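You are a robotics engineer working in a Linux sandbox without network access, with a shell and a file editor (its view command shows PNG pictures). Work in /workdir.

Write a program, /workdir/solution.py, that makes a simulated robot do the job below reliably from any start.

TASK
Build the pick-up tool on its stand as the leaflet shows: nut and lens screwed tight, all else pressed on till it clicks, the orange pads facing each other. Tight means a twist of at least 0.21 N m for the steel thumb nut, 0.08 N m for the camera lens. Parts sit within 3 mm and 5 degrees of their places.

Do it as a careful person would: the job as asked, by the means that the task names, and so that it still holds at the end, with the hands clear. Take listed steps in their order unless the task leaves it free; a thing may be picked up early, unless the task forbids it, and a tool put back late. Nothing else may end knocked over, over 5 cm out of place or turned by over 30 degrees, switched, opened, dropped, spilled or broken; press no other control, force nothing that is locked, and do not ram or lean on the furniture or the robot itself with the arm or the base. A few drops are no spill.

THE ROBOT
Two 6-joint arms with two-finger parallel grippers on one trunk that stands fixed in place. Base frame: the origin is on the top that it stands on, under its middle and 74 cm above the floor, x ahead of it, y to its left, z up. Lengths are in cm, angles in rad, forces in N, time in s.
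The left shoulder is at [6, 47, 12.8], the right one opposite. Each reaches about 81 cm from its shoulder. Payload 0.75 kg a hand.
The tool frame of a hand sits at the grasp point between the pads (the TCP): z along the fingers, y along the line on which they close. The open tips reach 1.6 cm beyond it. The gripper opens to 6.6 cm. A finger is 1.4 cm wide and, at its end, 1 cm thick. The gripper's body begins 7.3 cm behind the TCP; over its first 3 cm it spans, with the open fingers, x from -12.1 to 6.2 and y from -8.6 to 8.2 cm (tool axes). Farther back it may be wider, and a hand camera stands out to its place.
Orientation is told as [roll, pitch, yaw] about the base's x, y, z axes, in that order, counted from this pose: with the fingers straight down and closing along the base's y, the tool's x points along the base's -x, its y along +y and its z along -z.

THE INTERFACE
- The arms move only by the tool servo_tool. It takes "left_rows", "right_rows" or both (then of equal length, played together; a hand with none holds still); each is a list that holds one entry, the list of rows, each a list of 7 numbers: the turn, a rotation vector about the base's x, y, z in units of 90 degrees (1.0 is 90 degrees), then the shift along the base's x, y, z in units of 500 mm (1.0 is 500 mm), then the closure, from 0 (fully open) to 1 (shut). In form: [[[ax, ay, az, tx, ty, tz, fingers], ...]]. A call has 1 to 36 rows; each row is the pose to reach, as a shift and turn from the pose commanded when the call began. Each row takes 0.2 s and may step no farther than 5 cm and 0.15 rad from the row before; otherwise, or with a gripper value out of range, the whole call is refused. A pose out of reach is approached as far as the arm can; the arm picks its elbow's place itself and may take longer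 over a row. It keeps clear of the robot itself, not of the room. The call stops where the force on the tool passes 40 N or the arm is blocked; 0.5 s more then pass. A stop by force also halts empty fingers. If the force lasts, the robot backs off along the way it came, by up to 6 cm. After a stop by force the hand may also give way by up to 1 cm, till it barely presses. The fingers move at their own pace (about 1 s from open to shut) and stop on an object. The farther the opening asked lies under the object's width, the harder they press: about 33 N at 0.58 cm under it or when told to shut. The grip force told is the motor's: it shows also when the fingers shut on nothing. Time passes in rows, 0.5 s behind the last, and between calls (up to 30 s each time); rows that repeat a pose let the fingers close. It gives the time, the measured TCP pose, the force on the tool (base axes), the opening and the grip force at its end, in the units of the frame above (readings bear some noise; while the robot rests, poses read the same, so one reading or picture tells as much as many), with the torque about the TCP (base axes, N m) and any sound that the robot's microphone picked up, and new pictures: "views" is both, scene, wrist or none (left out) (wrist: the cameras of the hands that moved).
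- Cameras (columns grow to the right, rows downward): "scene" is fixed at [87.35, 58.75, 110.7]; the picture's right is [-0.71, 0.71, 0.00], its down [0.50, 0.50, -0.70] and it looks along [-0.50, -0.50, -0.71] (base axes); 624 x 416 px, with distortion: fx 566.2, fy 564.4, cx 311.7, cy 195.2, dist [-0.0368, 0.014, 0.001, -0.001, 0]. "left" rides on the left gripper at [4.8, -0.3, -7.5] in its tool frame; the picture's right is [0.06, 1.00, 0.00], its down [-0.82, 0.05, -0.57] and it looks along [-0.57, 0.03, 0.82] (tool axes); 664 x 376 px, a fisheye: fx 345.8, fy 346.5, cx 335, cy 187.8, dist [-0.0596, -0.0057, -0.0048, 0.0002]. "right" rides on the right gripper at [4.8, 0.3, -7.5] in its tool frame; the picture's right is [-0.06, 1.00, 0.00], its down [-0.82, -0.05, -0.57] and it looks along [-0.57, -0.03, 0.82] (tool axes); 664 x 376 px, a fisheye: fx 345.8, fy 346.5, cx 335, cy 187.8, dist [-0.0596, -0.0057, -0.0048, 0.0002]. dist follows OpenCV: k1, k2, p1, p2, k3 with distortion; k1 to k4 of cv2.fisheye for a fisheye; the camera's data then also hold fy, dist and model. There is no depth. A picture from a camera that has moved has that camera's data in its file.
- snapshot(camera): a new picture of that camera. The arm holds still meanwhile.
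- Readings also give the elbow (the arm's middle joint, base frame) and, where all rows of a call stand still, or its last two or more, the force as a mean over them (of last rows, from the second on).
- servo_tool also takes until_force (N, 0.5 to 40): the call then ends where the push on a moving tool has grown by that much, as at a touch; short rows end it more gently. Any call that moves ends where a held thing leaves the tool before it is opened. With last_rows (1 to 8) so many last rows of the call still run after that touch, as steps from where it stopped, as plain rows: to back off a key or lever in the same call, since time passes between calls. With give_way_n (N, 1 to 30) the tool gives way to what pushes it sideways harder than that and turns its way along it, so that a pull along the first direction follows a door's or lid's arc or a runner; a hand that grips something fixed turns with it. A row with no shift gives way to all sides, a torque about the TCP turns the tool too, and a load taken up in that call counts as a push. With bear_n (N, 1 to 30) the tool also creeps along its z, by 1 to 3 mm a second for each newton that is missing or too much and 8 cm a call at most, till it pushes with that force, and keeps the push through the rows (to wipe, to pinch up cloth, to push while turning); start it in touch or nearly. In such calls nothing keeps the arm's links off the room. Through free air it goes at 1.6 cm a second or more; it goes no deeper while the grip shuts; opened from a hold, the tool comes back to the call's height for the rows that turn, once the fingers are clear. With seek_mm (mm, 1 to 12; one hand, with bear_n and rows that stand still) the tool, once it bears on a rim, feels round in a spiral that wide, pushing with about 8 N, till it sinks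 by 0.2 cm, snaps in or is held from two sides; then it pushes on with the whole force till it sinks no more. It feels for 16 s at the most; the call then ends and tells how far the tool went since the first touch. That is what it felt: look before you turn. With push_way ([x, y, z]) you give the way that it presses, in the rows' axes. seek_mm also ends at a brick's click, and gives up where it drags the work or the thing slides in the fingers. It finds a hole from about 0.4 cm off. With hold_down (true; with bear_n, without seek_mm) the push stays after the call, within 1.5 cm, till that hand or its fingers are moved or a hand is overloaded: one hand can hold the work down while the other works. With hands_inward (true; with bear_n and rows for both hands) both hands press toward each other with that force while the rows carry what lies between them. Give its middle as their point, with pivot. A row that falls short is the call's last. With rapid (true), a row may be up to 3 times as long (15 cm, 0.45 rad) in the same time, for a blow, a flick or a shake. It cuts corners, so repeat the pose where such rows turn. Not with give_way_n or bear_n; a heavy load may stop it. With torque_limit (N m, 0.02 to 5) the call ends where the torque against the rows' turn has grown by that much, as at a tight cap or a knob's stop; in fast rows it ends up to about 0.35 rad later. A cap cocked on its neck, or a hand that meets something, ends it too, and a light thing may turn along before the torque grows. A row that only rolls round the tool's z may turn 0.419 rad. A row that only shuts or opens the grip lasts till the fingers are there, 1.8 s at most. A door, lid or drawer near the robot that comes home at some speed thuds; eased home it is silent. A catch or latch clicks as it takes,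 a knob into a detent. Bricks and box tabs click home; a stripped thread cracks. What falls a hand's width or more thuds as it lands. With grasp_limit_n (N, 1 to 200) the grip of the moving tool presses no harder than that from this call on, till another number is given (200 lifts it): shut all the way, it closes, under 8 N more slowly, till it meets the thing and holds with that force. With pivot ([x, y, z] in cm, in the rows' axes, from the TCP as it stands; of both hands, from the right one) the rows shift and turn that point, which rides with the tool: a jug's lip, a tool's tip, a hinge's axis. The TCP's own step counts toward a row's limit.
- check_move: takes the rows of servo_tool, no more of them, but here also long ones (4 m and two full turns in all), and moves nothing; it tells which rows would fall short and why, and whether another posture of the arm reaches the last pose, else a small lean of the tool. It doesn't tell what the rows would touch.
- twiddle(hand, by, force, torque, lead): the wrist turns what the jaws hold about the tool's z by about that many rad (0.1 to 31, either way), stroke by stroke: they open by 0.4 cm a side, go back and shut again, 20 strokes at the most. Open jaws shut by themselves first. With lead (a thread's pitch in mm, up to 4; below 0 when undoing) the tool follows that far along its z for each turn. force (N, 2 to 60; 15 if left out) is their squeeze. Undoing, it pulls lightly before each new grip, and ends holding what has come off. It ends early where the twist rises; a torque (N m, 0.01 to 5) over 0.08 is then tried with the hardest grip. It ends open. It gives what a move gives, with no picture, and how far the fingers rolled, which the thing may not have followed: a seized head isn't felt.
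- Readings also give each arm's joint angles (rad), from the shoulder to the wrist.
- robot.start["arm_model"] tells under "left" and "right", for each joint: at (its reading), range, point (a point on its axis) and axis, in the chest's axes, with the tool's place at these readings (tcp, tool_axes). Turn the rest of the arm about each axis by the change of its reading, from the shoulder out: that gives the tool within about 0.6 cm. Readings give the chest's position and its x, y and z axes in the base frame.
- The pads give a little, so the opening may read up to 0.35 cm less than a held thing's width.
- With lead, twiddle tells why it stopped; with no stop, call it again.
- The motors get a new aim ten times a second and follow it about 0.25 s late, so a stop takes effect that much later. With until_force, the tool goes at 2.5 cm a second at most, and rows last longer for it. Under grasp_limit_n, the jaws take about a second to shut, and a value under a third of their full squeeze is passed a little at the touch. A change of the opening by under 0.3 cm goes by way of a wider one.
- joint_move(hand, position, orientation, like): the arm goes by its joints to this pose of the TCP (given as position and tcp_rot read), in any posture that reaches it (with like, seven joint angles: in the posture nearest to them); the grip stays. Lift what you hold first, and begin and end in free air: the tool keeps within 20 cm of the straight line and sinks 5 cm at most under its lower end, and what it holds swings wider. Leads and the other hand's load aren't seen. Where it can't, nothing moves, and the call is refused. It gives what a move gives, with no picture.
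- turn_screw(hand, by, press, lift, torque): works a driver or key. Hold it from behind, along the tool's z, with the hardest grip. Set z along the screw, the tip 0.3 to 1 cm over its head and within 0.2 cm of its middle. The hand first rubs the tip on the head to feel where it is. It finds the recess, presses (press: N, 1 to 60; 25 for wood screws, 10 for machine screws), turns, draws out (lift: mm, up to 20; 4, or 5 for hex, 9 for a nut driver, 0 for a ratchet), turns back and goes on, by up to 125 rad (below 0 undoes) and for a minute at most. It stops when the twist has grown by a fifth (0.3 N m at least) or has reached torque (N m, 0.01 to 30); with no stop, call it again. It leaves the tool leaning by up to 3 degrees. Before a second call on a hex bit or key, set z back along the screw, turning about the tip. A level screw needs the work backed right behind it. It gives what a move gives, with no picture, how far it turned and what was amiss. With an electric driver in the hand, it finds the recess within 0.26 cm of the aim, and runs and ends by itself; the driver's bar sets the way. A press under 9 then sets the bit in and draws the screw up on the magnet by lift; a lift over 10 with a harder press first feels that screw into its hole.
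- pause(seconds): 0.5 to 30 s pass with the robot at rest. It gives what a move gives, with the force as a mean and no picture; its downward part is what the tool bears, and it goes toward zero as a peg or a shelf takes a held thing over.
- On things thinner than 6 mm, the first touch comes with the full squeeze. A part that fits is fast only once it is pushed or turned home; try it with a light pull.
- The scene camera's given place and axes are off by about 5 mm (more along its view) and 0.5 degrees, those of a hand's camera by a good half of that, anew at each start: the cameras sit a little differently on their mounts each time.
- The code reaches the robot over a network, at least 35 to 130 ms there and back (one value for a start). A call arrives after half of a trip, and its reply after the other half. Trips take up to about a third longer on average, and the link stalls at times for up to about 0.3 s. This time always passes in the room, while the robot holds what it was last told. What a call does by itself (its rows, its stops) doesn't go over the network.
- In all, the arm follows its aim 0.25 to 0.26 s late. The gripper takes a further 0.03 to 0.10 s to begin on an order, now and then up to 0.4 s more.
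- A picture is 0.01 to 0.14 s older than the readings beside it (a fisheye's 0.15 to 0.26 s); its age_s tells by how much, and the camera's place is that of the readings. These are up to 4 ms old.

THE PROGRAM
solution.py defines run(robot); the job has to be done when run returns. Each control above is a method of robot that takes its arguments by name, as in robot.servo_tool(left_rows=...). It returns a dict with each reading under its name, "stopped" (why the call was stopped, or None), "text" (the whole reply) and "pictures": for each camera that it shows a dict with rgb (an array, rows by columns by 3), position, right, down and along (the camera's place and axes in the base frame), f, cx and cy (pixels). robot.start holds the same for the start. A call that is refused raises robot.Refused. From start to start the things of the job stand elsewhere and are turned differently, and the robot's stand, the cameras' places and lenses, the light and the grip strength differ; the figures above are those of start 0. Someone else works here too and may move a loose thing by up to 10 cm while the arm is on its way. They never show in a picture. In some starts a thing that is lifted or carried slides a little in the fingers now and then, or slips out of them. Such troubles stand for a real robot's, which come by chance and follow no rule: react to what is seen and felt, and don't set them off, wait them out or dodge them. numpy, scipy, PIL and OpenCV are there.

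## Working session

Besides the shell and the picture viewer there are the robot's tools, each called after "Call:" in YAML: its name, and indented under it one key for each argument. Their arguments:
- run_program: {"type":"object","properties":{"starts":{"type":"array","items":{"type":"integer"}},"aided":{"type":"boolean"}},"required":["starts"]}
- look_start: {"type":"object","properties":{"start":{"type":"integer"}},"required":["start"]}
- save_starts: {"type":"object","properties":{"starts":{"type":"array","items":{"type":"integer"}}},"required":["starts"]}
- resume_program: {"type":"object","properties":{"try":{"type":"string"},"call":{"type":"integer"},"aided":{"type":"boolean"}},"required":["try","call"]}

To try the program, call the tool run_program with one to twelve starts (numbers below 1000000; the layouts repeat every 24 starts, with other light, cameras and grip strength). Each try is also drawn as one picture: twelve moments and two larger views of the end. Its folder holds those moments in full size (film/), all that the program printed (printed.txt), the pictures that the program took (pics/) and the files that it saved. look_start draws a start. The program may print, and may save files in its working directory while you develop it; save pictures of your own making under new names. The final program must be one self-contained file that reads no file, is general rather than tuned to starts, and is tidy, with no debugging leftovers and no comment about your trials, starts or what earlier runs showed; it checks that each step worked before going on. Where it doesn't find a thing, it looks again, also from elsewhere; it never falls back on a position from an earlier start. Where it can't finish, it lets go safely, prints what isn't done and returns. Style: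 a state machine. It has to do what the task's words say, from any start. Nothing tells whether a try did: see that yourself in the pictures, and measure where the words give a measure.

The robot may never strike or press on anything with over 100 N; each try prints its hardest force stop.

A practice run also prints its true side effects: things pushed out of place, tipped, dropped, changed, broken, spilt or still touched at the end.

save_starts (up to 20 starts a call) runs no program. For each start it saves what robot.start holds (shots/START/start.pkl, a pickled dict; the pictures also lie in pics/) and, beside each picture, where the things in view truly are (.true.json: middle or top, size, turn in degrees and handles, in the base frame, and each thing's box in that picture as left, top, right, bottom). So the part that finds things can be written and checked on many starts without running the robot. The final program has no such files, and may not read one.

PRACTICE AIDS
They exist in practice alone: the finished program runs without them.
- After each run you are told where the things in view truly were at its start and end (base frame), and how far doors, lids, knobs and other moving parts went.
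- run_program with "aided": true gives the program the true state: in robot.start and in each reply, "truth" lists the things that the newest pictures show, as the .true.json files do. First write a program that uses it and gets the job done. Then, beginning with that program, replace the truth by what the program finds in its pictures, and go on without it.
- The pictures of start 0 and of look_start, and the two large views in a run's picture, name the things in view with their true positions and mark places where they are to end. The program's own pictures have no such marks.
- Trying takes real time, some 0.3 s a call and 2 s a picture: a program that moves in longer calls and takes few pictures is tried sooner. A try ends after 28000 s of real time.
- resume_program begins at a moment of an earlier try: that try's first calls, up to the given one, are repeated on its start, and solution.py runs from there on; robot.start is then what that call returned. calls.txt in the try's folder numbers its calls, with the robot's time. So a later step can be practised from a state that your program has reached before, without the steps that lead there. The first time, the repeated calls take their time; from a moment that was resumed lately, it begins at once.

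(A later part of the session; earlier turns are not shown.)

```bash
cd /workdir; cat src/h_plan.py src/i_plan.py
```

```text
# ----------------------------------------------------------------------------------------
# Room for the hand, reach, routes and the choice of grips
# ----------------------------------------------------------------------------------------

JOINT_LOW = np.array([-2.95, -1.75, 0.25, -2.9, 0.2, -2.9])
JOINT_HIGH = np.array([2.95, 1.18, 2.86, 2.9, 2.14, 2.9])
ROUND = np.arange(24) * 15 * DEG
HALVES, QUARTERS = ROUND[::12], ROUND[::6]

# How a part is gripped (height of the fingertips on it, yaws of the hand); the turns that leave it looking the
# same; how far above its seat it first meets its counterpart, and below what height it is surely in; and the
# opening with which the fingertips can press on its top.
Handling = namedtuple("Handling", "tips yaws turns entry inside pressing")
HANDLING = {
    "plate": Handling(1.05, ROUND, [0.0], 3.7, 0.8, None),
    "nut": Handling(0.6, ROUND, ROUND, 1.25, 0.95, None),
    "blue coupling": Handling(0.9, ROUND, ROUND, 0.9, 0.75, 0.1),
    "red coupling": Handling(0.9, ROUND, ROUND, 0.9, 0.75, 0.1),
    "vacuum block": Handling(1.0, QUARTERS, HALVES, 0.6, 0.3, None),
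    "gripper body": Handling(1.8, QUARTERS, HALVES, 0.6, 0.3, None),
    "camera": Handling(2.2, QUARTERS, QUARTERS, 0.6, 0.3, None),
    "lens": Handling(0.85, ROUND, ROUND, 0.55, 0.48, None),
    "cup": Handling(0.5, ROUND, ROUND, 0.7, 0.55, 0.1),
    "finger": Handling(2.2, QUARTERS, [0.0], 0.8, 0.6, 0.1),
    "ring light": Handling(0.25, ROUND, ROUND, 1.5, 1.1, 4.0),
    "diffuser": Handling(0.25, ROUND, ROUND, 0.7, 0.55, 4.0),
}
HANDLES = {"plate": Shape(disc("alu", 3.8, 0, 2.4))}
LYING_GRIPS = {"finger": 3.55, "blue coupling": 1.8, "red coupling": 1.8, "cup": 1.4, "gripper body": 3.0, "camera": 3.2}

# How far above its seat a screwed part's thread starts, and its pitch; the squeeze and the twist for running
# it down; the squeeze and the twists to try for in tightening it.
Thread = namedtuple("Thread", "start pitch squeeze snug hard tight")
THREADS = {"nut": Thread(0.6, 0.1, 18, 0.08, 200, (0.26, 0.24, 0.22)), "lens": Thread(0.3, 0.1, 7, 0.05, 14, (0.11, 0.1, 0.09))}


def downward(x, y, z, yaw, lean=0.0):
    """A tool pose with the camera looking along the yaw; a positive lean swings the fingers back toward it."""
    return pose((x, y, z), turn(Z * yaw) @ turn(Y * lean) @ DOWN)


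def raised(p, height):
    return flat(0, 0, height) @ p


def leans_back(tool):
    """Whether the hand leans as it does to reach in under its own shoulder."""
    return tool[2, 0] > 0.45


def above(tool, height):
    """The hand lifted; drawn back along its fingers too if it would else meet the shoulder or lose sight of what is below."""
    back = tool[:3, 2] * (1, 1, 0) / max(-tool[2, 2], 0.65)
    return pose(height * (Z - back * (tool[2, 0] < 0 or leans_back(tool)))) @ tool


def top_of(shape, at):
    return at[2, 3] - shape.lowest(-at[:3, :3])


def span(shape, grip):
    """Where the two pads of a hand meet a shape, along the line on which they close."""
    pad = apply(grip, [(x, 0, z) for x in np.linspace(-0.6, 0.6, 5) for z in np.linspace(-0.6, TIP - 0.05, 12)])
    eyes = apply(grip, [(0, -200, 0), (0, 200, 0)])
    return [side * 200 * (1 - shape.cast(eye, pad - eye)[0].min()) for side, eye in zip((-1, 1), eyes)]


def grips(kind, at, lean, skew):
    """The hand's poses, in a part's frame, that take it as it stands or lies; each with the width held."""
    how, shape, axis = HANDLING[kind], SHAPES[kind], at[:3, 2]
    floor = at[2, 3] + shape.lowest(at[:3, :3])
    if abs(axis[2]) > 0.8:
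        height = how.tips + 0.7 if axis[2] > 0 else max(shape.middle[2], shape.high[2] - 1.5)
        ways = [(yaw + skew + yaw_of(at), height) for yaw in how.yaws]
    else:
        heights = [LYING_GRIPS.get(kind, how.tips + 0.7), 0.9 * shape.middle[2]]
        ways = product(QUARTERS + np.arctan2(axis[1], axis[0]), heights)
    for yaw, height in ways:
        tool = downward(*apply(at, (0, 0, height)), yaw, lean) @ flat(0, 0, 0.7 - TIP)
        tool = raised(tool, max(0, floor + 0.15 - apply(tool, jaw_points(2))[:, 2].min()))
        low, high = span(HANDLES.get(kind, shape), inverse(at) @ tool)
        if 0.5 < high - low < FULL_OPENING - 0.6:
            yield inverse(at) @ tool @ flat(0, (low + high) / 2), high - low


@cache
def jaw_points(opening):
    points = []
    for z in (TIP, 0.9, 0.0, -1.2, -2.4, -3.6, -4.8, -6.0):
        up = TIP - z
        thickness = np.clip(0.3 + 0.6 * up, 1.0, 3.4)
        xs = np.linspace(min(-0.7, -0.1 - 0.17 * up), 0.9 + (0.24 if z > -3.6 else 0.32) * up, 4)
        points += [(x, side * (opening / 2 + y), z) for x in xs for y in np.linspace(0, thickness, 4) for side in (-1, 1)]
    return np.array(points)


BODY_POINTS = np.array([(x, y, z) for z, pitch in ((-7.3, 1.6), (-11.0, 3.3))
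                        for xs, ys in (((-12.1, 6.2), (-3.0, 3.0)), ((-3.0, 3.3), (-8.6, 8.6)))
                        for x in spaced(*xs, pitch) for y in spaced(*ys, pitch)]
                       + [(x, y, z) for z in (-14, -17, -20) for x in (-3.5, 0, 3.5) for y in (-3.5, 0, 3.5)])


def hand_points(opening):
    return np.vstack([jaw_points(round(opening, 1)), BODY_POINTS])


def forearm_points(arm, q):
    elbow, wrist = chain(arm.shoulder, q)[1][2:4]
    return np.linspace(wrist, elbow, 16)[:10] - Z * 3.5


class Obstacles:
    """The things that a hand must keep off, and the surroundings that it should."""

    def __init__(self, things, surroundings):
        self.solids = [(*thing.footprint(), thing) for thing in things]
        self.surroundings = surroundings

    def room(self, points, stretch=1, guarded=0.0):
        """The least distance between the points and the things; the robot's own parts may count as farther off."""
        least = 9.0
        middle = (points.min(0) + points.max(0))[:2] / 2
        radius = np.linalg.norm(points[:, :2] - middle, axis=1).max()
        lowest = points[:, 2].min()
        for shape, at, thing in self.solids:
            if np.hypot(*(at[:2, 3] - middle)) < radius + shape.radius + 4 and lowest < at[2, 3] + shape.high[2] + 4:
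                local = apply(inverse(at), points)
                distance = shape.distance(local, stretch)
                if thing.base:
                    distance = np.where(local[:, 2] < 0, np.maximum(distance, -local[:, 2]), distance)
                least = min(least, distance.min() + guarded * (thing.kind in ("pole", "arm base")))
        return least


def strain(arm, tool):
    """A cost for the joints' nearness to their ends; infinite beyond them."""
    q = arm.joints(tool)
    margin = np.minimum(q - JOINT_LOW, JOINT_HIGH - q)
    if margin.min() < 0:
        return np.inf
    margin[2] = min(q[2] - JOINT_LOW[2], 5 * (JOINT_HIGH[2] - q[2]))
    return np.maximum(0, 1 - margin / (0.3, 0.1, 0.8, 0.3, 0.15, 0.8)) ** 2 @ (1, 1, 4, 1, 1, 1)


def hand_cost(arm, tool, opening, obstacles):
    """A cost for a pose of the hand among the obstacles; infinite where it cannot be."""
    cost = strain(arm, tool)
    body, jaws = apply(tool, BODY_POINTS), apply(tool, jaw_points(round(opening, 1)))
    if cost == np.inf or body[:, 2].min() < 0.3 or jaws[:, 2].min() < -0.1:
        return np.inf
    jaw_room = obstacles.room(jaws, 3, 1.5)
    if jaw_room < 0.05:
        return np.inf
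    forearm = forearm_points(arm, arm.joints(tool))
    body_room = min(obstacles.room(body, 1, 1.5), obstacles.room(forearm, 1, 1.5) - 1.5)
    if body_room < 1:
        return np.inf
    body_room = min(body_room, body[:, 2].min() + 1.5, obstacles.surroundings.room(np.vstack([body, forearm])))
    return cost + 9 * max(0, 1 - jaw_room / 1.1) ** 2 + 8 * max(0, 1 - body_room / 4) ** 2


def within_reach(arm, tool):
    """The pose, drawn toward the shoulder if the arm would be stretched there."""
    wrist = tool[:3, 3] - tool[:3, 2] * HAND - arm.shoulder
    allowed = np.sqrt(max(58.8 ** 2 - wrist[2] ** 2, 1.0))
    return flat(*wrist[:2] * min(0, allowed / np.hypot(*wrist[:2]) - 1)) @ tool


def detours(arm, goal):
    """Spots by way of which a hand may go if the direct way is barred; the last is for getting round the pole."""
    behind = any(end[0, 3] < 2 and abs(end[1, 3]) < 16 for end in (arm.tool, goal))
    return [(x, y * arm.sign) for x, y in [(26, 20), (24, 36)] + [(0, 23)] * behind]


def routes(arm, goal, obstacles):
    """Paths of joint readings that take the hand and what it holds over the things to a pose, the best first."""
    points = np.vstack([jaw_points(round(arm.opening, 1))[::5], BODY_POINTS])
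    if arm.held:
        points = np.vstack([points, apply(arm.held.at, arm.held.shape.hull)])

    def clearance(q):
        placed = apply(arm.tool_at(q), points)
        return min(obstacles.room(placed), obstacles.surroundings.room(placed), placed[:, 2].min())

    ends = [arm.tool, goal]
    at_ends = [clearance(arm.joints(end)) for end in ends]

    def want(q):
        """How much nearer to the things a pose is than it should be, so far from the route's ends."""
        away = [np.linalg.norm((arm.tool_at(q) - end)[:2, 3]) for end in ends]
        return min(2.5, *(np.array(at_ends) + 0.4 * np.array(away))) - clearance(q)

    narrow = []
    for detour in [None] + detours(arm, goal):
        for height in (0, 10, 14, 18, 22, 27):
            stops = [raised(end, max(0, height - end[2, 3])) for end in ends]
            if detour:
                middle = arm.tool_at((arm.q + arm.joints(goal)) / 2)
                stops.insert(1, pose((*detour, max(height, 10)), middle[:3, :3]))
            stops = [within_reach(arm, stop) for stop in stops]
            across = arm.paced(arm.joints(stops[0]), [arm.joints(stop) for stop in stops[1:]], 0.8)
            path = arm.line(stops[0], 3.0) + across + arm.line(goal, 3.0, stops[-1])
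            wanting = max(want(q) for q in path)
            if wanting < 0.2:
                yield path
            elif wanting < 2 and min(map(clearance, path)) > min(0.5, *at_ends) - 0.1:
                narrow.append((wanting + 0.2 * len(narrow), path))
    yield from (path for _, path in sorted(narrow, key=lambda entry: entry[0]))
# ----------------------------------------------------------------------------------------
# Choosing the hand and the grip for a part
# ----------------------------------------------------------------------------------------


class Seat(namedtuple("Seat", "base place")):
    """A pose on a thing, or on the bench if there is no base."""

    def at(self, height=0.0):
        return raised(self.base.at @ self.place if self.base else self.place, height)

    def turned(self, angle):
        return Seat(self.base, self.place @ flat(0, 0, 0, angle))


Plan = namedtuple("Plan", "cost arm part grip width seat")
LEANS = (0, -12, 12, -24, 24, -36)
DUCKING_LEANS = (-48, -52, -56, -60)
STEEP_LEANS = (28, 32, 36, *DUCKING_LEANS)
NARROW = ("vacuum block", "gripper body", "finger")


def priced(plans, price):
    """The plans that have a price, with it added to their cost; the cheapest first."""
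    plans = (plan._replace(cost=plan.cost + price(plan)) for plan in plans)
    return sorted((plan for plan in plans if plan.cost < np.inf), key=lambda plan: plan.cost)


def key_of(arm, tool):
    return (arm, *np.round(tool[:3].ravel(), 2))


@cache
def over_bench(lean):
    """A leaning hand, as low as it may go."""
    tool = downward(0, 0, 0, 0, lean * DEG)
    return raised(tool, -min(apply(tool, jaw_points(2))[:, 2].min() - 0.1, apply(tool, BODY_POINTS)[:, 2].min() - 0.7))


def puttings(kind, grip):
    """The best way each to put a held part down so that it will stand, lie, or stay upside down: cost and pose."""
    shape, best = SHAPES[kind], {}
    rests = [(tilt_of(poses[0]), 10 * DEG) for poses in resting_poses(kind)]
    rests[0] = (0.0, max(4 * DEG, shape.tipping - 17 * DEG))
    for lean in range(-88, 37, 4):
        at = over_bench(lean) @ inverse(grip)
        for tilt, margin in rests:
            if abs(tilt_of(at) - tilt) < margin:
                drop, turnings = at[2, 3] + shape.lowest(at[:3, :3]), round(tilt / (90 * DEG))
                cost = 20 * turnings + abs(tilt_of(at) - tilt) / (4 * DEG) + 4 * max(drop, 0)
                if drop < 1.2 * shape.radius - 0.3 and cost < best.get(turnings, [np.inf])[0]:
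                    best[turnings] = cost, flat(*-apply(at, shape.middle)[:2], max(-drop, 0)) @ at
    return best.values()


class Planner:
    """Plans for one part, among the things as they stand now or among other obstacles."""

    def __init__(self, cell, part, obstacles=None):
        self.cell, self.part, self.how = cell, part, HANDLING[part.kind]
        self.obstacles = obstacles or cell.obstacles()
        self.picking_costs, self.onward_costs, self.verdicts = {}, {}, {}

    def mounting(self, seat, detour):
        """The best way to put the part on a seat, or to move it first if that saves more than the cost of a detour."""
        leans = LEANS[:1] if self.part.kind in THREADS else LEANS
        placings = priced(self.holds(flat(0, 0), leans, seat), self.placing_cost)
        turned = [plan._replace(grip=flat(0, 0, 0, angle) @ plan.grip, seat=seat.turned(-angle))
                  for plan in placings for angle in self.how.turns if tilt_of(self.part.at) < 30 * DEG]
        direct = self.best_allowed(priced(turned, self.picking_cost))
        if not placings or direct and direct.cost < placings[0].cost + detour + 4:
            return direct
        move = self.best_allowed(priced(self.movings(placings), lambda plan: detour))
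        return min(filter(None, (direct, move)), key=lambda plan: plan.cost, default=None)

    def moving(self):
        """The best way to put the part on a free spot."""
        return self.best_allowed(self.movings([]))

    def gripping(self):
        """The best way to grip the part where it is."""
        return self.best_allowed(self.picks())

    def ducking(self):
        """The best way to grip the part where it is, from under a wider one that overhangs it."""
        holds = self.holds(self.part.at, DUCKING_LEANS, Seat(None, self.part.at))
        return self.best_allowed(priced([plan._replace(grip=plan.grip @ flat(0.9, 0)) for plan in holds], self.picking_cost))

    def picks(self):
        """The ways to take the part as it is; a standing finger may be taken askew, as the jaws turn it square."""
        at = self.part.at
        skews = (0, -20, 20) if self.part.kind == "finger" and at[2, 2] > 0.8 else (0,)
        return priced(self.holds(at, LEANS + STEEP_LEANS, Seat(None, at), skews), self.picking_cost)

    def holds(self, at, leans, seat, skews=(0,)):
        """The ways to hold the part if it stands so; leaning costs, and so does gripping a narrow part askew or endwise."""
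        kind = self.part.kind
        return [Plan(min((lean / 12) ** 2, abs(lean) / 6) + abs(skew) / 4 + 3 * (kind in NARROW and at[2, 2] > 0.8 > abs(grip[1, 1])),
                     arm, self.part, grip, width, seat)
                for lean, skew in product(leans, skews) for grip, width in grips(kind, at, lean * DEG, skew * DEG)
                for arm in self.cell.arms]

    def picking_cost(self, plan):
        """The cost of taking the part so; dearer where a like try has failed."""
        tool = self.part.at @ plan.grip
        key = key_of(plan.arm, tool)
        if key not in self.picking_costs:
            failures = sum(arm is plan.arm and np.sum(was[:3, :3] * tool[:3, :3]) > 2.8 for arm, was in self.cell.failed)
            opening = min(plan.width + 1.2, FULL_OPENING)
            self.picking_costs[key] = hand_cost(plan.arm, tool, opening, self.obstacles) + 3 * failures
        return self.picking_costs[key]

    def placing_cost(self, plan):
        """The cost of holding the part on its seat; the camera should see the stand, and a thread needs room to turn."""
        arm, kind, tool = plan.arm, self.part.kind, plan.seat.at() @ plan.grip
        cost = strain(arm, raised(tool, self.how.entry + 1))
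        if cost == np.inf:
            return cost
        opening, obstacles = plan.width + 0.8, self.cell.obstacles(self.part, more=[Thing(kind, plan.seat.at())])
        cost += hand_cost(arm, tool, opening, obstacles)
        if plan.seat.base:
            points = [(x, y, STAND_TOP) for x in range(-9, 10, 3) for y in (-4, 0, 4)]
            pixels = arm.lens.project(apply(inverse(tool @ arm.mount) @ self.cell.all_of("stand")[0].at, points))
            cost += 1.5 * (1 - np.mean((pixels > (60, 0)).all(1) & (pixels < (600, 230)).all(1)))
        if plan.seat.base and kind in THREADS and cost < np.inf:
            cost += 3 * strain(arm, raised(tool, 2))
            cost += sum(hand_cost(arm, tool @ flat(0, 0, 0, roll), opening + 0.3, obstacles) for roll in (-0.9, 0.9)) / 4
        return cost

    def guard_cost(self, arm, tool):
        """A cost for a pose that the robot's guard against meeting itself barely allows; infinite if it does not."""
        key = key_of(arm, tool)
        if key not in self.verdicts and len(self.verdicts) < 90:
            allowed = self.cell.allowed
            self.verdicts[key] = np.inf if not allowed(arm, tool) else 0 if allowed(arm, tool, 0.7) else 4
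        return self.verdicts.get(key, np.inf)

    def best_allowed(self, plans):
        best = None
        for plan in plans:
            if best and plan.cost >= best.cost:
                break
            cost = plan.cost
            for at in (self.part.at, plan.seat.at()):
                cost += self.guard_cost(plan.arm, at @ plan.grip) if cost < np.inf else 0
            if cost < (best.cost if best else np.inf):
                best = plan._replace(cost=cost)
        return best

    def free_spots(self):
        """Spots all over the bench where the part can be put, each with a cost for its nearness to other things."""
        obstacles, spots = self.cell.obstacles(self.part), []
        grid = [np.array([[x, y, 0.2]]) for x in range(14, 37, 2) for y in range(-30, 31, 2)]
        rooms = [min(obstacles.room(spot, 0.1), obstacles.surroundings.room(spot) - 4) - self.part.shape.radius for spot in grid]
        costs = [max(0, 6 - room) + np.hypot(spot[0, 0] - 24, spot[0, 1] / 2) / 10 for room, spot in zip(rooms, grid)]
        for k in np.argsort(costs):
            if rooms[k] > 1 and len(spots) < 14 and all(np.linalg.norm(grid[k][0, :2] - spot) > 5 for _, spot in spots):
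                spots.append((costs[k], grid[k][0, :2]))
        return spots

    def onward_cost(self, spot, at, stands, placings):
        """How hard it would be to go on from where the part is put down: to mount it, or else to stand it up."""
        yaw = yaw_of(at) if stands else np.arctan2(at[1, 2], at[0, 2])
        key = (*spot, round(yaw / (15 * DEG)), stands)
        if key not in self.onward_costs:
            if stands:
                period = 2 * np.pi / len(self.how.turns)
                yaws = [yaw + period * round(wrap(yaw_of(plan.seat.at()) - yaw) / period) for plan in placings]
                costs = [plan.cost + strain(plan.arm, flat(*spot, 0, yaw) @ plan.grip) for plan, yaw in zip(placings, yaws)]
            else:
                costs = [hand_cost(arm, downward(*spot, 2, yaw, 28 * DEG), 3, self.obstacles) for arm in self.cell.arms]
            self.onward_costs[key] = min(min(costs, default=0), 40)
        return self.onward_costs[key]

    def movings(self, placings):
        """The ways to put the part on a free spot, more upright than it is if that can be, and handy for what follows."""
        placings = [plan for arm in self.cell.arms for plan in [plan for plan in placings if plan.arm is arm][:6]]
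        ways = sorted(((plan.cost + cost, at, plan) for plan in self.picks() for cost, at in puttings(self.part.kind, plan.grip)),
                      key=lambda way: way[0])
        spots, plans, taken = self.free_spots(), [], []
        for cost, at, plan in ways:
            if taken.count(plan.arm) < 6 and len(self.verdicts) < 70 and self.guard_cost(plan.arm, self.part.at @ plan.grip) < np.inf:
                taken.append(plan.arm)
                for crowding, spot in spots:
                    for place in (flat(*spot, 0, yaw) @ at for yaw in ROUND[::2]):
                        if strain(plan.arm, place @ plan.grip) < 5:
                            onward = self.onward_cost(spot, place, cost - plan.cost < 20, placings)
                            plans.append(plan._replace(cost=cost + crowding + onward, seat=Seat(None, place)))
        likely = sorted(plans, key=lambda plan: plan.cost + 2 * strain(plan.arm, plan.seat.place @ plan.grip))
        return priced(likely[:250], self.placing_cost)
```

```bash
cd /workdir; cat src/f_arm.py src/d_kin.py; cat dev/load.py; cat dev/lg
```

```text
# ----------------------------------------------------------------------------------------
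# An arm: readings, its camera, and motion in spite of soft joints
# ----------------------------------------------------------------------------------------

FULL_OPENING = 6.6
TIP = 1.5
MOST_ROWS = 36


class Trouble(Exception):
    """A step did not go as it should."""


class Arm:
    DEAD_BAND = np.array([5, 10, 4.5, 3, 2.5, 5]) * 1e-3
    STIFFNESS = np.array([85, 265, 227, 48, 42, 10.4])
    OFFSETS = np.array([1.5, 1.5, 1.5, 1.5, 1.5, 4.0]) * DEG
    WOBBLE = np.array([0.06, 0.08, 0.08, 0.15, 0.15, 0.2]) * DEG

    def __init__(self, robot, side, belief):
        self.robot, self.side, self.belief = robot, side, belief
        self.sign = 1 if side == "left" else -1
        self.shoulder = np.array([6.0, 47.0 * self.sign, 12.8])
        self.lens = Lens(robot.start["pictures"][side])
        axes = np.array([[0.06 * self.sign, 0.998, 0], [-0.817, 0.049 * self.sign, -0.575],
                         [-0.574, 0.034 * self.sign, 0.818]]).T
        self.mount = pose((4.75, -0.29 * self.sign, -7.55), Rotation.from_matrix(axes).as_matrix())
        self.offsets, self.wobble, self.lead, self.sag = np.zeros((4, 6))
        self.closure, self.q, self.held, self.width = 0.0, None, None, 0.0
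        self.snaps, self.pops, self.ways_back = 0, 0, []
        belief.reset(self, block_diag(np.diag(self.OFFSETS ** 2), np.diag(self.WOBBLE ** 2), spread(0.3, 0.25)))
        self.take(robot.start)
        self.aim = joints_for(self.shoulder, pose(robot.start[side + "_position"], DOWN))
        self.free = True

    def correct(self, change):
        self.offsets = self.offsets + change[:6]
        self.wobble = self.wobble + change[6:12]
        self.mount = moved(self.mount, change[12:])

    def take(self, reply):
        """Notes the readings; the farther the joints have moved, the less is known of their wobble."""
        side = self.side
        rotation = Rotation.from_euler("xyz", reply[side + "_tcp_rot"]).as_matrix() @ DOWN
        q = joints_for(self.shoulder, pose(reply[side + "_position"], rotation))
        if self.q is not None:
            way = np.abs(q - self.q)
            kept = np.exp(-way / 0.15 - way.max() / 0.6)
            self.wobble = self.wobble * kept
            noise = np.r_[np.ones(6) * way.max() * (0.015 * DEG) ** 2, (1 - kept ** 2) * self.WOBBLE ** 2, np.zeros(6)]
            self.belief.evolve(self, np.r_[np.ones(6), kept, np.ones(6)], np.diag(noise))
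        self.q, self.reply = q, reply
        self.opening = reply[side + "_gripper_width"]
        return reply

    def distrust(self):
        """Allows that the hand may be some millimetres from where it is believed to be."""
        self.belief.evolve(self, np.ones(18), np.diag(np.r_[np.zeros(6), 3 * self.WOBBLE, np.zeros(6)] ** 2))

    @property
    def tool(self):
        return self.tool_at(self.q)

    def tool_at(self, q):
        return chain(self.shoulder, q + self.offsets + self.wobble)[0]

    def joints(self, tool):
        """The readings at which the tool truly has this pose."""
        return joints_for(self.shoulder, tool) - self.offsets - self.wobble

    def joint_twists(self, frame):
        """How the tool moves with each joint, as twists in the axes of a frame."""
        _, points, axes = chain(self.shoulder, self.q + self.offsets + self.wobble)
        return adjoint(inverse(frame)) @ np.c_[axes, np.cross(points, axes)].T

    def sight(self, thing):
        """The thing's pose as the camera should see it, and how that depends on what the belief holds."""
        if thing.holder is self:
            seen_at, by_joints = inverse(self.mount) @ thing.at, np.zeros((6, 6))
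        else:
            seen_at, by_joints = inverse(self.tool @ self.mount) @ thing.at, self.joint_twists(thing.at)
        return seen_at, {thing: np.eye(6), self: -np.hstack([by_joints, by_joints, adjoint(inverse(seen_at))])}

    def look(self):
        """Takes a picture in a call that holds still, which unlike a snapshot also tells the sounds."""
        self.hold(1, views="wrist")
        return View(self.reply["pictures"][self.side], self.lens, self.mount, self.opening)

    def rows(self, path):
        start = chain(self.shoulder, self.aim)[0]
        rows, before = [], np.zeros(3)
        for q in path:
            tool = chain(self.shoulder, q)[0]
            vector = turn_vector(tool[:3, :3] @ start[:3, :3].T)
            before = min(vector, vector - 2 * np.pi * unit(vector), key=lambda v: np.linalg.norm(v - before))
            rows.append(np.r_[before / (np.pi / 2), (tool[:3, 3] - start[:3, 3]) / 50, self.closure].tolist())
        return {self.side + "_rows": [rows]}

    def paced(self, start, stops, share=1.0):
        """The stops, with as many rows between them as keep each step within a share of what a row may take."""
        path = []
        for end in stops:
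            tools = [chain(self.shoulder, q)[0] for q in np.linspace(start, end, 2 + int(np.abs(end - start).max() / 0.2))]
            steps = np.array([twist_between(a, b) for a, b in zip(tools, tools[1:])])
            turning = 0.4 if np.abs(end - start)[:5].max() < 1e-9 else 0.14
            longest = max(np.linalg.norm(steps[:, :3], axis=1).max() / turning, np.linalg.norm(steps[:, 3:], axis=1).max() / 4.6)
            path += list(np.linspace(start, end, 2 + int(len(steps) * longest / share))[1:])
            start = end
        return path

    def play(self, path, views="none", **options):
        """Moves the joints' aim along a path; true if it was run to its end."""
        path = self.paced(self.aim, path)
        for first in range(0, len(path), MOST_ROWS):
            part = path[first:first + MOST_ROWS]
            reply = self.take(self.robot.servo_tool(**self.rows(part), views=views, **options))
            stopped = bool(reply["stopped"]) or "out of reach" in reply["text"]
            self.aim, self.free = self.q if stopped else part[-1], False
            heard = reply.get("heard") or ""
            self.snaps, self.pops = self.snaps + heard.count("snap"), self.pops + heard.count("pop")
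            if self.held and (self.opening < 0.55 * self.width or "left the tool" in (reply["stopped"] or "")):
                raise Trouble(f"the {self.part_with().kind} slipped out of the {self.side} hand")
            if stopped:
                return False
        return True

    def part_with(self):
        """Notes that the hand no longer holds its part; gives the part."""
        part, self.held = self.held, None
        part.at, part.holder = self.tool @ part.at, None
        return part

    def aims(self, path):
        """The aims that take the joints along a path: ahead of them by their sag and their dead band."""
        if self.free:
            self.sag = self.aim - self.q - self.lead
        aims = []
        for before, q in zip([self.q] + path, path):
            self.lead = np.clip(self.lead + 3 * (q - before), -self.DEAD_BAND, self.DEAD_BAND)
            aims.append(q + self.lead + self.sag)
        return aims

    def follow(self, path, holds=1, **options):
        """Moves the joints along a path in free air; true if they got to its end."""
        aims = self.aims(path)
        self.free = self.play(aims + aims[-1:] * holds, **options)
        return self.free

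    def load(self, force):
        """How far the aim must be from the joints for the hand to push with a force."""
        return force @ self.joint_twists(pose(self.tool[:3, 3]))[3:] / 100 / self.STIFFNESS

    def nudge(self, shift, yaw=0.0):
        """The joints' change for a short shift of the fingertips by the shoulder's lift and the wrist alone.

        Unlike a straight move, it keeps its line even where a joint sticks or the hand is held up.
        """
        joints, change = [1, 3, 4, 5], np.zeros(6)
        twists = self.joint_twists(pose(apply(self.tool, Z * TIP)))
        change[joints] = np.linalg.solve(twists[2:, joints], np.r_[yaw, shift])
        return change

    def ramp(self, aim, rows, holds=1, **options):
        return self.play(list(np.linspace(self.aim, aim, rows + 1)[1:]) + [aim] * holds, **options)

    def roll(self, angle, rows=1, holds=0, **options):
        return self.ramp(self.aim + np.r_[np.zeros(5), angle], rows, holds, **options)

    def reset_aim(self):
        """Makes the aim known again by naming a pose outright."""
        goal = chain(self.shoulder, self.q + self.sag)[0]
        angles = Rotation.from_matrix(goal[:3, :3] @ DOWN).as_euler("xyz")
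        aim = self.q + self.sag
        self.take(self.robot.joint_move(hand=self.side, position=goal[:3, 3].tolist(), orientation=angles.tolist(),
                                        like=list(self.reply[self.side + "_joint angles"])))
        self.aim, self.free = aim, False

    def line(self, goal, step, start=None):
        """Joint readings along a straight line to a pose."""
        start = self.tool if start is None else start
        shift, turning = goal[:3, 3] - start[:3, 3], turn_vector(goal[:3, :3] @ start[:3, :3].T)
        n = int(max(np.linalg.norm(shift) / step, np.linalg.norm(turning) / 0.11)) + 1
        return [self.joints(pose(start[:3, 3] + shift * k / n, turn(turning * k / n) @ start[:3, :3]))
                for k in range(1, n + 1)]

    def glide(self, goal, step=3.0, **options):
        return self.follow(self.line(goal, step), **options)

    def can_follow(self, path, more=()):
        few = [path[k] for k in np.unique(np.linspace(0, len(path) - 1, 30).astype(int))] + list(more)
        try:
            return "every row is in reach" in self.robot.check_move(**self.rows(np.array(few) + self.sag))["text"]
        except self.robot.Refused:
            return False

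    def hold(self, rows, **options):
        free = self.free
        done = self.play([self.aim] * rows, **options)
        self.free = free and done
        return done

    def grip(self, opening, **options):
        self.set_jaws(opening)
        return self.hold(1, **options)

    def set_jaws(self, opening):
        """Sets the opening that the next rows ask for."""
        self.closure = float(np.clip(1 - opening / FULL_OPENING, 0, 1))

    # Moves near and in touch

    def reaching(self, point, tip=Z * TIP):
        """The hand's pose, shifted so that a point of it lies at a point of the room."""
        return pose(point - apply(self.tool, tip)) @ self.tool

    def miss(self, goal):
        """The shift that the fingertips, or the foot of what they hold, still lack to a pose."""
        foot = self.held.at[:3, 3] if self.held else Z * TIP
        return apply(goal, foot) - apply(self.tool, foot)

    def bears(self):
        """Whether the hand has come down on something."""
        return bool(self.reply["stopped"]) or self.reply[self.side + "_wrist_force"][2] > 10

    def hover(self, goal, height):
        """Goes to where the shoulder's lift alone will bring the hand down to a pose, and comes there from above."""
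        high, low = (self.joints(goal) + self.nudge(Z * h) for h in (height + 1.5, height))
        rows = len(self.line(raised(goal, height + 1.5), 0.5))
        self.follow([*np.linspace(self.q, high, rows + 1)[1:], *np.linspace(high, low, 6)[1:]], holds=1)

    def steer(self, goal, drop, guided):
        """The joints' change that lets the hand down and halves its sideways miss; a guided hand is left some slack."""
        aside, yaw = self.miss(goal)[:2], yaw_of(goal @ inverse(self.tool))
        aside = unit(aside) * max(0, np.linalg.norm(aside) - 0.1 * guided)
        return self.nudge(np.r_[aside / 2, -drop], np.sign(yaw) * max(0, abs(yaw) - 0.015 * guided) / 2)

    def sink(self, goal, guide=0.0, till_touch=False):
        """Lets the hand down in short steps; true if it got to a pose or something clicked.

        Below the height of the guide, what it holds is led by what it enters.
        """
        snaps, lowest, patience = self.snaps, -self.miss(goal)[2], 8
        while (height := -self.miss(goal)[2]) > 0.06 and self.snaps == snaps and not (till_touch and self.bears()):
            if height < lowest - 0.1:
                lowest, patience = height, max(patience, 5)
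            if not patience or not self.ramp(self.aim + self.steer(goal, 0.2 * (patience > 2), height < guide), 2, 0):
                return False
            patience -= 1
        return True

    def rise(self, height):
        """Takes the fingertips straight off what they press on, without dragging it sideways."""
        self.ramp(self.aim + self.nudge(Z * height), int(height / 0.3), 0)

    def press(self, goal, most):
        """Pushes down ever harder, with at most this force, till something clicks or the hand is at a pose."""
        rest, snaps, height, force = self.aim, self.snaps, -self.miss(goal)[2], 3
        while force <= most and height > 0 and self.snaps == snaps:
            if not self.ramp(rest + self.load(-Z * force), 2):
                break
            before, height = height, -self.miss(goal)[2]
            rest = rest + self.steer(goal, before - height, True)
            force += 3 * (before - height < 0.1)
        self.ramp(rest, 2, 0)
# ----------------------------------------------------------------------------------------
# The arm's kinematics (six joints; the left arm's turning joints are mirrored to the right's sense)
# ----------------------------------------------------------------------------------------

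UPPER_ARM = np.array([5.95, 0.0, 30.0])
FOREARM = 30.0
HAND = 19.98


def chain(shoulder, q):
    """The tool's pose, and a point on and the direction of each joint's axis."""
    waist = turn(Z * q[0])
    upper = waist @ turn(Y * q[1])
    fore = upper @ turn(Y * q[2])
    rolled = fore @ turn(Z * q[3])
    tool = rolled @ turn(Y * q[4]) @ turn(Z * q[5])
    elbow = shoulder + upper @ UPPER_ARM
    wrist = elbow + fore[:, 2] * FOREARM
    points = np.array([shoulder, shoulder, elbow, wrist, wrist, wrist])
    axes = np.array([Z, waist[:, 1], waist[:, 1], fore[:, 2], rolled[:, 1], tool[:, 2]])
    return pose(wrist + tool[:, 2] * HAND, tool), points, axes


def joints_for(shoulder, tool):
    wrist = tool[:3, 3] - tool[:3, 2] * HAND - shoulder
    upper, slant = np.linalg.norm(UPPER_ARM), np.arctan2(UPPER_ARM[0], UPPER_ARM[2])
    bend = np.arccos(np.clip((wrist @ wrist - upper ** 2 - FOREARM ** 2) / (2 * upper * FOREARM), -1, 1))
    lift = (np.arctan2(np.hypot(*wrist[:2]), wrist[2]) - slant
            - np.arctan2(FOREARM * np.sin(bend), upper + FOREARM * np.cos(bend)))
    waist = np.arctan2(wrist[1], wrist[0])
    rest = (turn(Z * waist) @ turn(Y * (lift + bend + slant))).T @ tool[:3, :3]
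    return np.array([waist, lift, bend + slant, np.arctan2(rest[1, 2], rest[0, 2]),
                     np.arccos(np.clip(rest[2, 2], -1, 1)), np.arctan2(rest[2, 1], -rest[2, 0])])
import sys,glob,pickle,json,time
sys.path.insert(0,'/workdir'); sys.path.insert(0,'/workdir/dev')
from mont import mont
ORDER=[l.strip() for l in open('/workdir/src/ORDER') if l.strip()]
for _f in ORDER: exec(compile(open('/workdir/src/'+_f).read(),'/workdir/src/'+_f,'exec'))
np.set_printoptions(precision=2,suppress=True,linewidth=170)
def read_pose(r,h): return pose(r[h+'_position'],Rotation.from_euler('xyz',r[h+'_tcp_rot']).as_matrix()@DOWN)
def cam_pose(p):
    u,_,v=np.linalg.svd(np.array([p['right'],p['down'],p['along']],float).T); return pose(p['position'],u@v)
def nominal_mount(h):
    s=1 if h=='right' else -1
    u,_,v=np.linalg.svd(np.array([[-.06*s,.998,0],[-.817,-.049*s,-.575],[-.574,-.034*s,.818]]).T); return pose((4.75,.29*s,-7.55),u@v)
_L={}
def mkview(r,h):
    p=r['pictures'][h]; k=(p['f'],p['cx'])
    if k not in _L: _L[k]=Lens(p)
    v=View(p,_L[k],nominal_mount(h),r[h+'_gripper_width']); v.read=read_pose(r,h); v.cam=v.read@nominal_mount(h); v.h=h; v.r=r; v.rgb=p['rgb']; return v
def old_views(runs=('005_start2','006_start2')):
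    out={}
    for run in runs:
        for i,e in enumerate(pickle.load(open(f'/workdir/runs/{run}/log.pkl','rb'))):
            for h in ['left','right']:
                if h in e['r'].get('pictures',{}): out[f'{run[:3]}.{i}{h[0]}']=mkview(e['r'],h)
    return out
def draw(v,items,size=None,zoom=2,centre=None,on_table=False):
    """items: (shape, seen_at[, colour]); size: crop around first item"""
    pts=[(Outline(v,it[0],it[1]).pixels,it[2] if len(it)>2 else (0,0,255)) for it in items]
    im=np.ascontiguousarray(v.rgb[...,::-1]); o=np.zeros(2); wh=np.array([664,376])*zoom
    if size:
        P=pts[0][0] if len(pts[0][0]) else np.array([[330.,180]]); c=(P.min(0)+P.max(0))/2; wh=np.array(size if np.ndim(size) else (size,size)); zoom=min(wh/(P.max(0)-P.min(0)+24)); o=c-wh/2/zoom
    im=cv2.warpAffine(im,np.array([[1/zoom,0,o[0]],[0,1/zoom,o[1]]]),tuple(int(k) for k in wh),flags=cv2.INTER_CUBIC|cv2.WARP_INVERSE_MAP)
    for P,c in pts:
        for u in (P-o)*zoom: cv2.circle(im,(int(u[0]*16),int(u[1]*16)),16,c,-1,cv2.LINE_AA,4)
    return np.ascontiguousarray(im[::-1,::-1])
def rectify(v,seen_at,z,xr,yr,res=0.02):
    xs,ys=np.meshgrid(np.arange(xr[0],xr[1],res),np.arange(yr[1],yr[0],-res))
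    uv=v.lens.project(apply(seen_at,np.dstack([xs,ys,0*xs+z]))).astype(np.float32)
    im=cv2.remap(np.ascontiguousarray(v.rgb[...,::-1]),uv,None,cv2.INTER_CUBIC)
    for x in range(int(xr[0]),int(xr[1])+1):
        for y in range(int(yr[0]),int(yr[1])+1):
            cv2.drawMarker(im,(int(round((x-xr[0])/res)),int(round((yr[1]-y)/res))),(0,0,255) if x%5==0 and y%5==0 else (0,200,0),cv2.MARKER_CROSS,7)
    return im
SH={'left':np.array([6,47,12.8]),'right':np.array([6,-47,12.8])}
def calls(run):
    f=open(glob.glob(f'/workdir/runs/{run}'+('' if 'start' in run else '*')+'/calls.pkl')[0],'rb'); out=[]
    while True:
        try: out.append(pickle.load(f))
        except Exception: return out
        ps=out[-1][3].get('pictures') or {}
        for h in ps:
            if isinstance(ps[h]['rgb'],str): ps[h]=LazyPic(ps[h]); ps[h].dir=f.name.rsplit('/',1)[0]
class LazyPic(dict):
    def __getitem__(s,k):
        v=dict.__getitem__(s,k)
        return np.ascontiguousarray(cv2.imread(s.dir+'/'+v)[...,::-1]) if k=='rgb' else v
def notes(r): return ' | '.join(l for l in r['text'].split('\n') if not l.startswith(('t:','left_','right_','chest','left joints allow','right joints allow')))
exec(open('/workdir/dev/wrap.py').read())
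np.set_printoptions(precision=2,suppress=True,linewidth=170)
class Fake:
    def __init__(s,start): s.start=start
def truth_of(start):
    th={}
    for c in ['scene','left','right']:
        for t in json.load(open(f'/workdir/shots/{start%24}/pics/000_{c}.true.json'))['things']: th[(t['name'],tuple(t['centre']))]=t
    return [t for t in th.values() if t['name'] in KIND]
def replay(run):
    """yields (n, arm, view) for each snapshot, keeping the arms' readings up to date"""
    C=calls(run); B=Belief(); arms={h:Arm(Fake(C[0][3]),h,B) for h in SH}
    def gen():
        for n,name,kw,r in C[1:]:
            if 'left_position' in r:
                for a in arms.values(): a.take(r)
            if name=='snapshot' and kw['camera'] in arms:
                a=arms[kw['camera']]; p=r['pictures'][a.side]; v=View(p,a.lens,a.mount,a.opening); v.rgb=p['rgb']; v.h=a.side; yield n,a,v
    return B,arms,gen()
def job_of(run,n=None):
    import types
    m=types.ModuleType('<run_path>'); m.__dict__.update(globals()); sys.modules['<run_path>']=m
    fs=sorted(glob.glob(f'/workdir/runs/{run}'+('' if 'start' in run else '*')+'/state*.pkl'),key=lambda f:int(f.split('state')[-1][:-4]))
    f=[f for f in fs if n is None or int(f.split('state')[-1][:-4])<=n] or fs[:1]
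    j=pickle.load(open(f[-1],'rb'))
    for t in j.cell.things+j.cell.fixtures: t.shape=SHAPES[t.kind]; t.merit=getattr(t,'merit',SURE)
    return j
def shot_of(W,C,n):
    _,name,kw,r=C[n]; a=W.arms[kw['camera']=='right']; last=[c[3] for c in C[:n] if 'left_position' in c[3]][-1]; a.take(last)
    v=View(r['pictures'][a.side],a.lens,a.mount,a.opening); v.rgb=r['pictures'][a.side]['rgb']; return Shot(a,a.q,v)
#!/bin/bash
# lg RUN LO HI
grep -v " see " /workdir/runs/$1/log.txt | awk -F'[][ ]' -v a=$2 -v b=$3 '$2>=a && $2<=b' | cut -c1-${4:-190}
```

```bash
cd /workdir; dev/lg 051_start227 700 900 | head -70; ls runs/051_start227/*.pkl | tr '\n' ' '
```

```text
[702 1106s] CHECK finger SEARCH sup0.77 [-0.1 -0.  -0.1 -0.1  0.   0.6] true [24.1, 8.6] z9.1 yaw-90.0 tilt0
[708 1113s] == state702 real 1779s ring light [ 21. -31.] r c7.1 w5.78 13/0>16/0 (9s)
[711 1117s]  reset_aim
[713 1120s]  merit ring light 1.2
[716 1123s]  merit ring light 1.13
[734 1148s]   ! pop 
[744 1159s]  sink True  30.9/29 28.2/5 27.0/9 26.0/8 22.6/11 21.3/14 19.2/12 17.9/4 15.7/2 14.0/3 13.8/3 10.4/1 9.9/2 9.8/3 8.4/4 8.2/6 2.3/7 1.8/7 -2.1/2 xy [-0.2  0.1]
[745 1160s]  inserted None [ 0.3  0.1  3.9  0.7 -0.  -0.4] grip 3.2
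[748 1165s] CHECK ring light PRESS sup0.68 [ 0.5  0.1  3.3  1.  -0.1 -0.4] true [22.3, -5.6] z11.9 yaw1.0 tilt1
[760 1180s]   ! snap 
[760 1180s]  sink True SNAP 14.2/29 13.1/21 8.6/12 7.6/8 6.6/6 6.4/5 6.3/5 6.2/5 6.0/6 4.1/7 2.8/6 xy [0.6 0.1]
[764 1186s] CHECK ring light SEARCH sup0.70 [ 0.4  0.3  0.1  1.3 -0.4 -0.4] true [22.3, -5.6] z11.5 yaw0.0 tilt1
[764 1186s] == state764 real 1904s RESEAT (0s)
[768 1191s] RESEAT 6 camera [22. -5.] l c10.6 w4.06 0/-48>0/-48
[769 1196s] Trouble: the left hand has no way there.
[770 1200s] == state770 real 1920s RESEAT (0s)
[772 1200s] RESEAT 9 camera [22. -5.] l c10.6 w4.06 0/-48>0/-48
[772 1200s] Trouble: the left hand has no way there.
[772 1200s] == state770 real 1923s RESEAT (0s)
[774 1200s] RESEAT 14 camera [22. -5.] l c10.6 w4.06 0/-48>0/-48
[774 1200s] Trouble: the left hand has no way there.
[774 1200s] == state770 real 1927s RESEAT (0s)
[778 1210s] RESEAT 200 ring light [22. -5.] r c3.5 w5.78 16/-0>16/-0
[781 1216s]  merit ring light 1.22
[784 1220s]  merit ring light 1.18
[794 1234s]  sink False  3.5/0 3.5/0 3.5/0 3.5/1 3.4/2 3.4/2 3.3/4 3.3/4 3.3/4 xy [0.2 0.4]
[801 1242s]  press 18  7.3/4 7.0/5 6.9/4 6.9/4 6.6/3 6.5/4 6.7/4 6.7/4 xy [0.1 0.4]
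[803 1246s]  reseated False
[803 1246s] == state803 real 2002s RESEAT (0s)
[807 1250s] RESEAT 200 camera [22. -5.] l c10.6 w4.06 0/-48>0/-48
[808 1256s] Trouble: the left hand has no way there.
[808 1256s] == state808 real 2014s RESEAT (0s)
[810 1256s] RESEAT 200 red coupling [26. -1.] l c8.6 w1.40 -120/-0>-120/-0
[813 1263s]  merit red coupling 1.18
[816 1271s]  merit red coupling 1.15
[827 1287s]  sink False  3.5/0 3.5/0 3.5/1 3.4/1 3.4/2 3.4/2 3.3/2 3.3/2 3.3/2 xy [ 0.1 -0.2]
[834 1295s]  press 18  7.3/2 7.2/4 7.3/4 7.2/4 7.2/4 7.1/4 6.8/7 6.9/6 xy [ 0.4 -0.5]
[836 1299s]  reseated False
[836 1299s] == state836 real 2096s RESEAT (0s)
[838 1299s] RESEAT 200 blue coupling [26.  2.] l c9.6 w1.39 180/-12>180/-12
[841 1306s]  merit blue coupling 1.38
[844 1312s]  merit blue coupling 1.32
[846 1320s]   ! pop 
[854 1328s]  sink False  3.5/0 3.5/0 3.4/1 3.4/2 3.4/1 3.3/2 3.3/2 3.3/2 3.3/2 xy [-0.   0.1]
[861 1337s]   ! pop 
[862 1338s]  press 18  7.3/2 7.2/2 7.2/2 7.1/2 5.9/1 5.4/1 4.8/1 4.3/1 4.3/1 xy [ 0.1 -0.1]
[864 1342s]  reseated False
[864 1342s] == state864 real 2189s RESEAT (0s)
[866 1342s] RESEAT 200 blue coupling [26.  2.] l c9.5 w1.39 180/-12>180/-12
[869 1348s]  merit blue coupling 1.39
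[872 1355s]  merit blue coupling 1.3
[882 1372s]  sink False  3.5/0 3.4/0 3.4/0 3.4/0 3.4/0 3.4/1 3.4/1 3.4/1 3.4/1 xy [ 0.  -0.1]
[889 1380s]   ! snap 
[890 1381s]  press 18 SNAP 7.4/1 7.5/4 7.5/4 6.6/2 4.8/3 4.8/3 4.3/4 4.1/2 4.2/3 xy [ 0.3 -0.1]
[892 1385s]  reseated True
[892 1385s] == state892 real 2276s RESEAT (0s)
[894 1385s] RESEAT 9 gripper body [24.  7.] l c6.6 w5.20 180/0>180/0
[897 1390s]  merit gripper body 0.98
[900 1397s]  merit gripper body 1.01
runs/051_start227/calls.pkl runs/051_start227/state198.pkl runs/051_start227/state238.pkl runs/051_start227/state275.pkl runs/051_start227/state28.pkl runs/051_start227/state308.pkl runs/051_start227/state342.pkl runs/051_start227/state378.pkl runs/051_start227/state430.pkl runs/051_start227/state525.pkl runs/051_start227/state537.pkl runs/051_start227/state584.pkl runs/051_start227/state620.pkl runs/051_start227/state667.pkl runs/051_start227/state702.pkl runs/051_start227/state76.pkl runs/051_start227/state764.pkl runs/051_start227/state770.pkl runs/051_start227/state803.pkl runs/051_start227/state808.pkl runs/051_start227/state836.pkl runs/051_start227/state864.pkl runs/051_start227/state892.pkl runs/051_start227/state914.pkl runs/051_start227/state949.pkl 
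```

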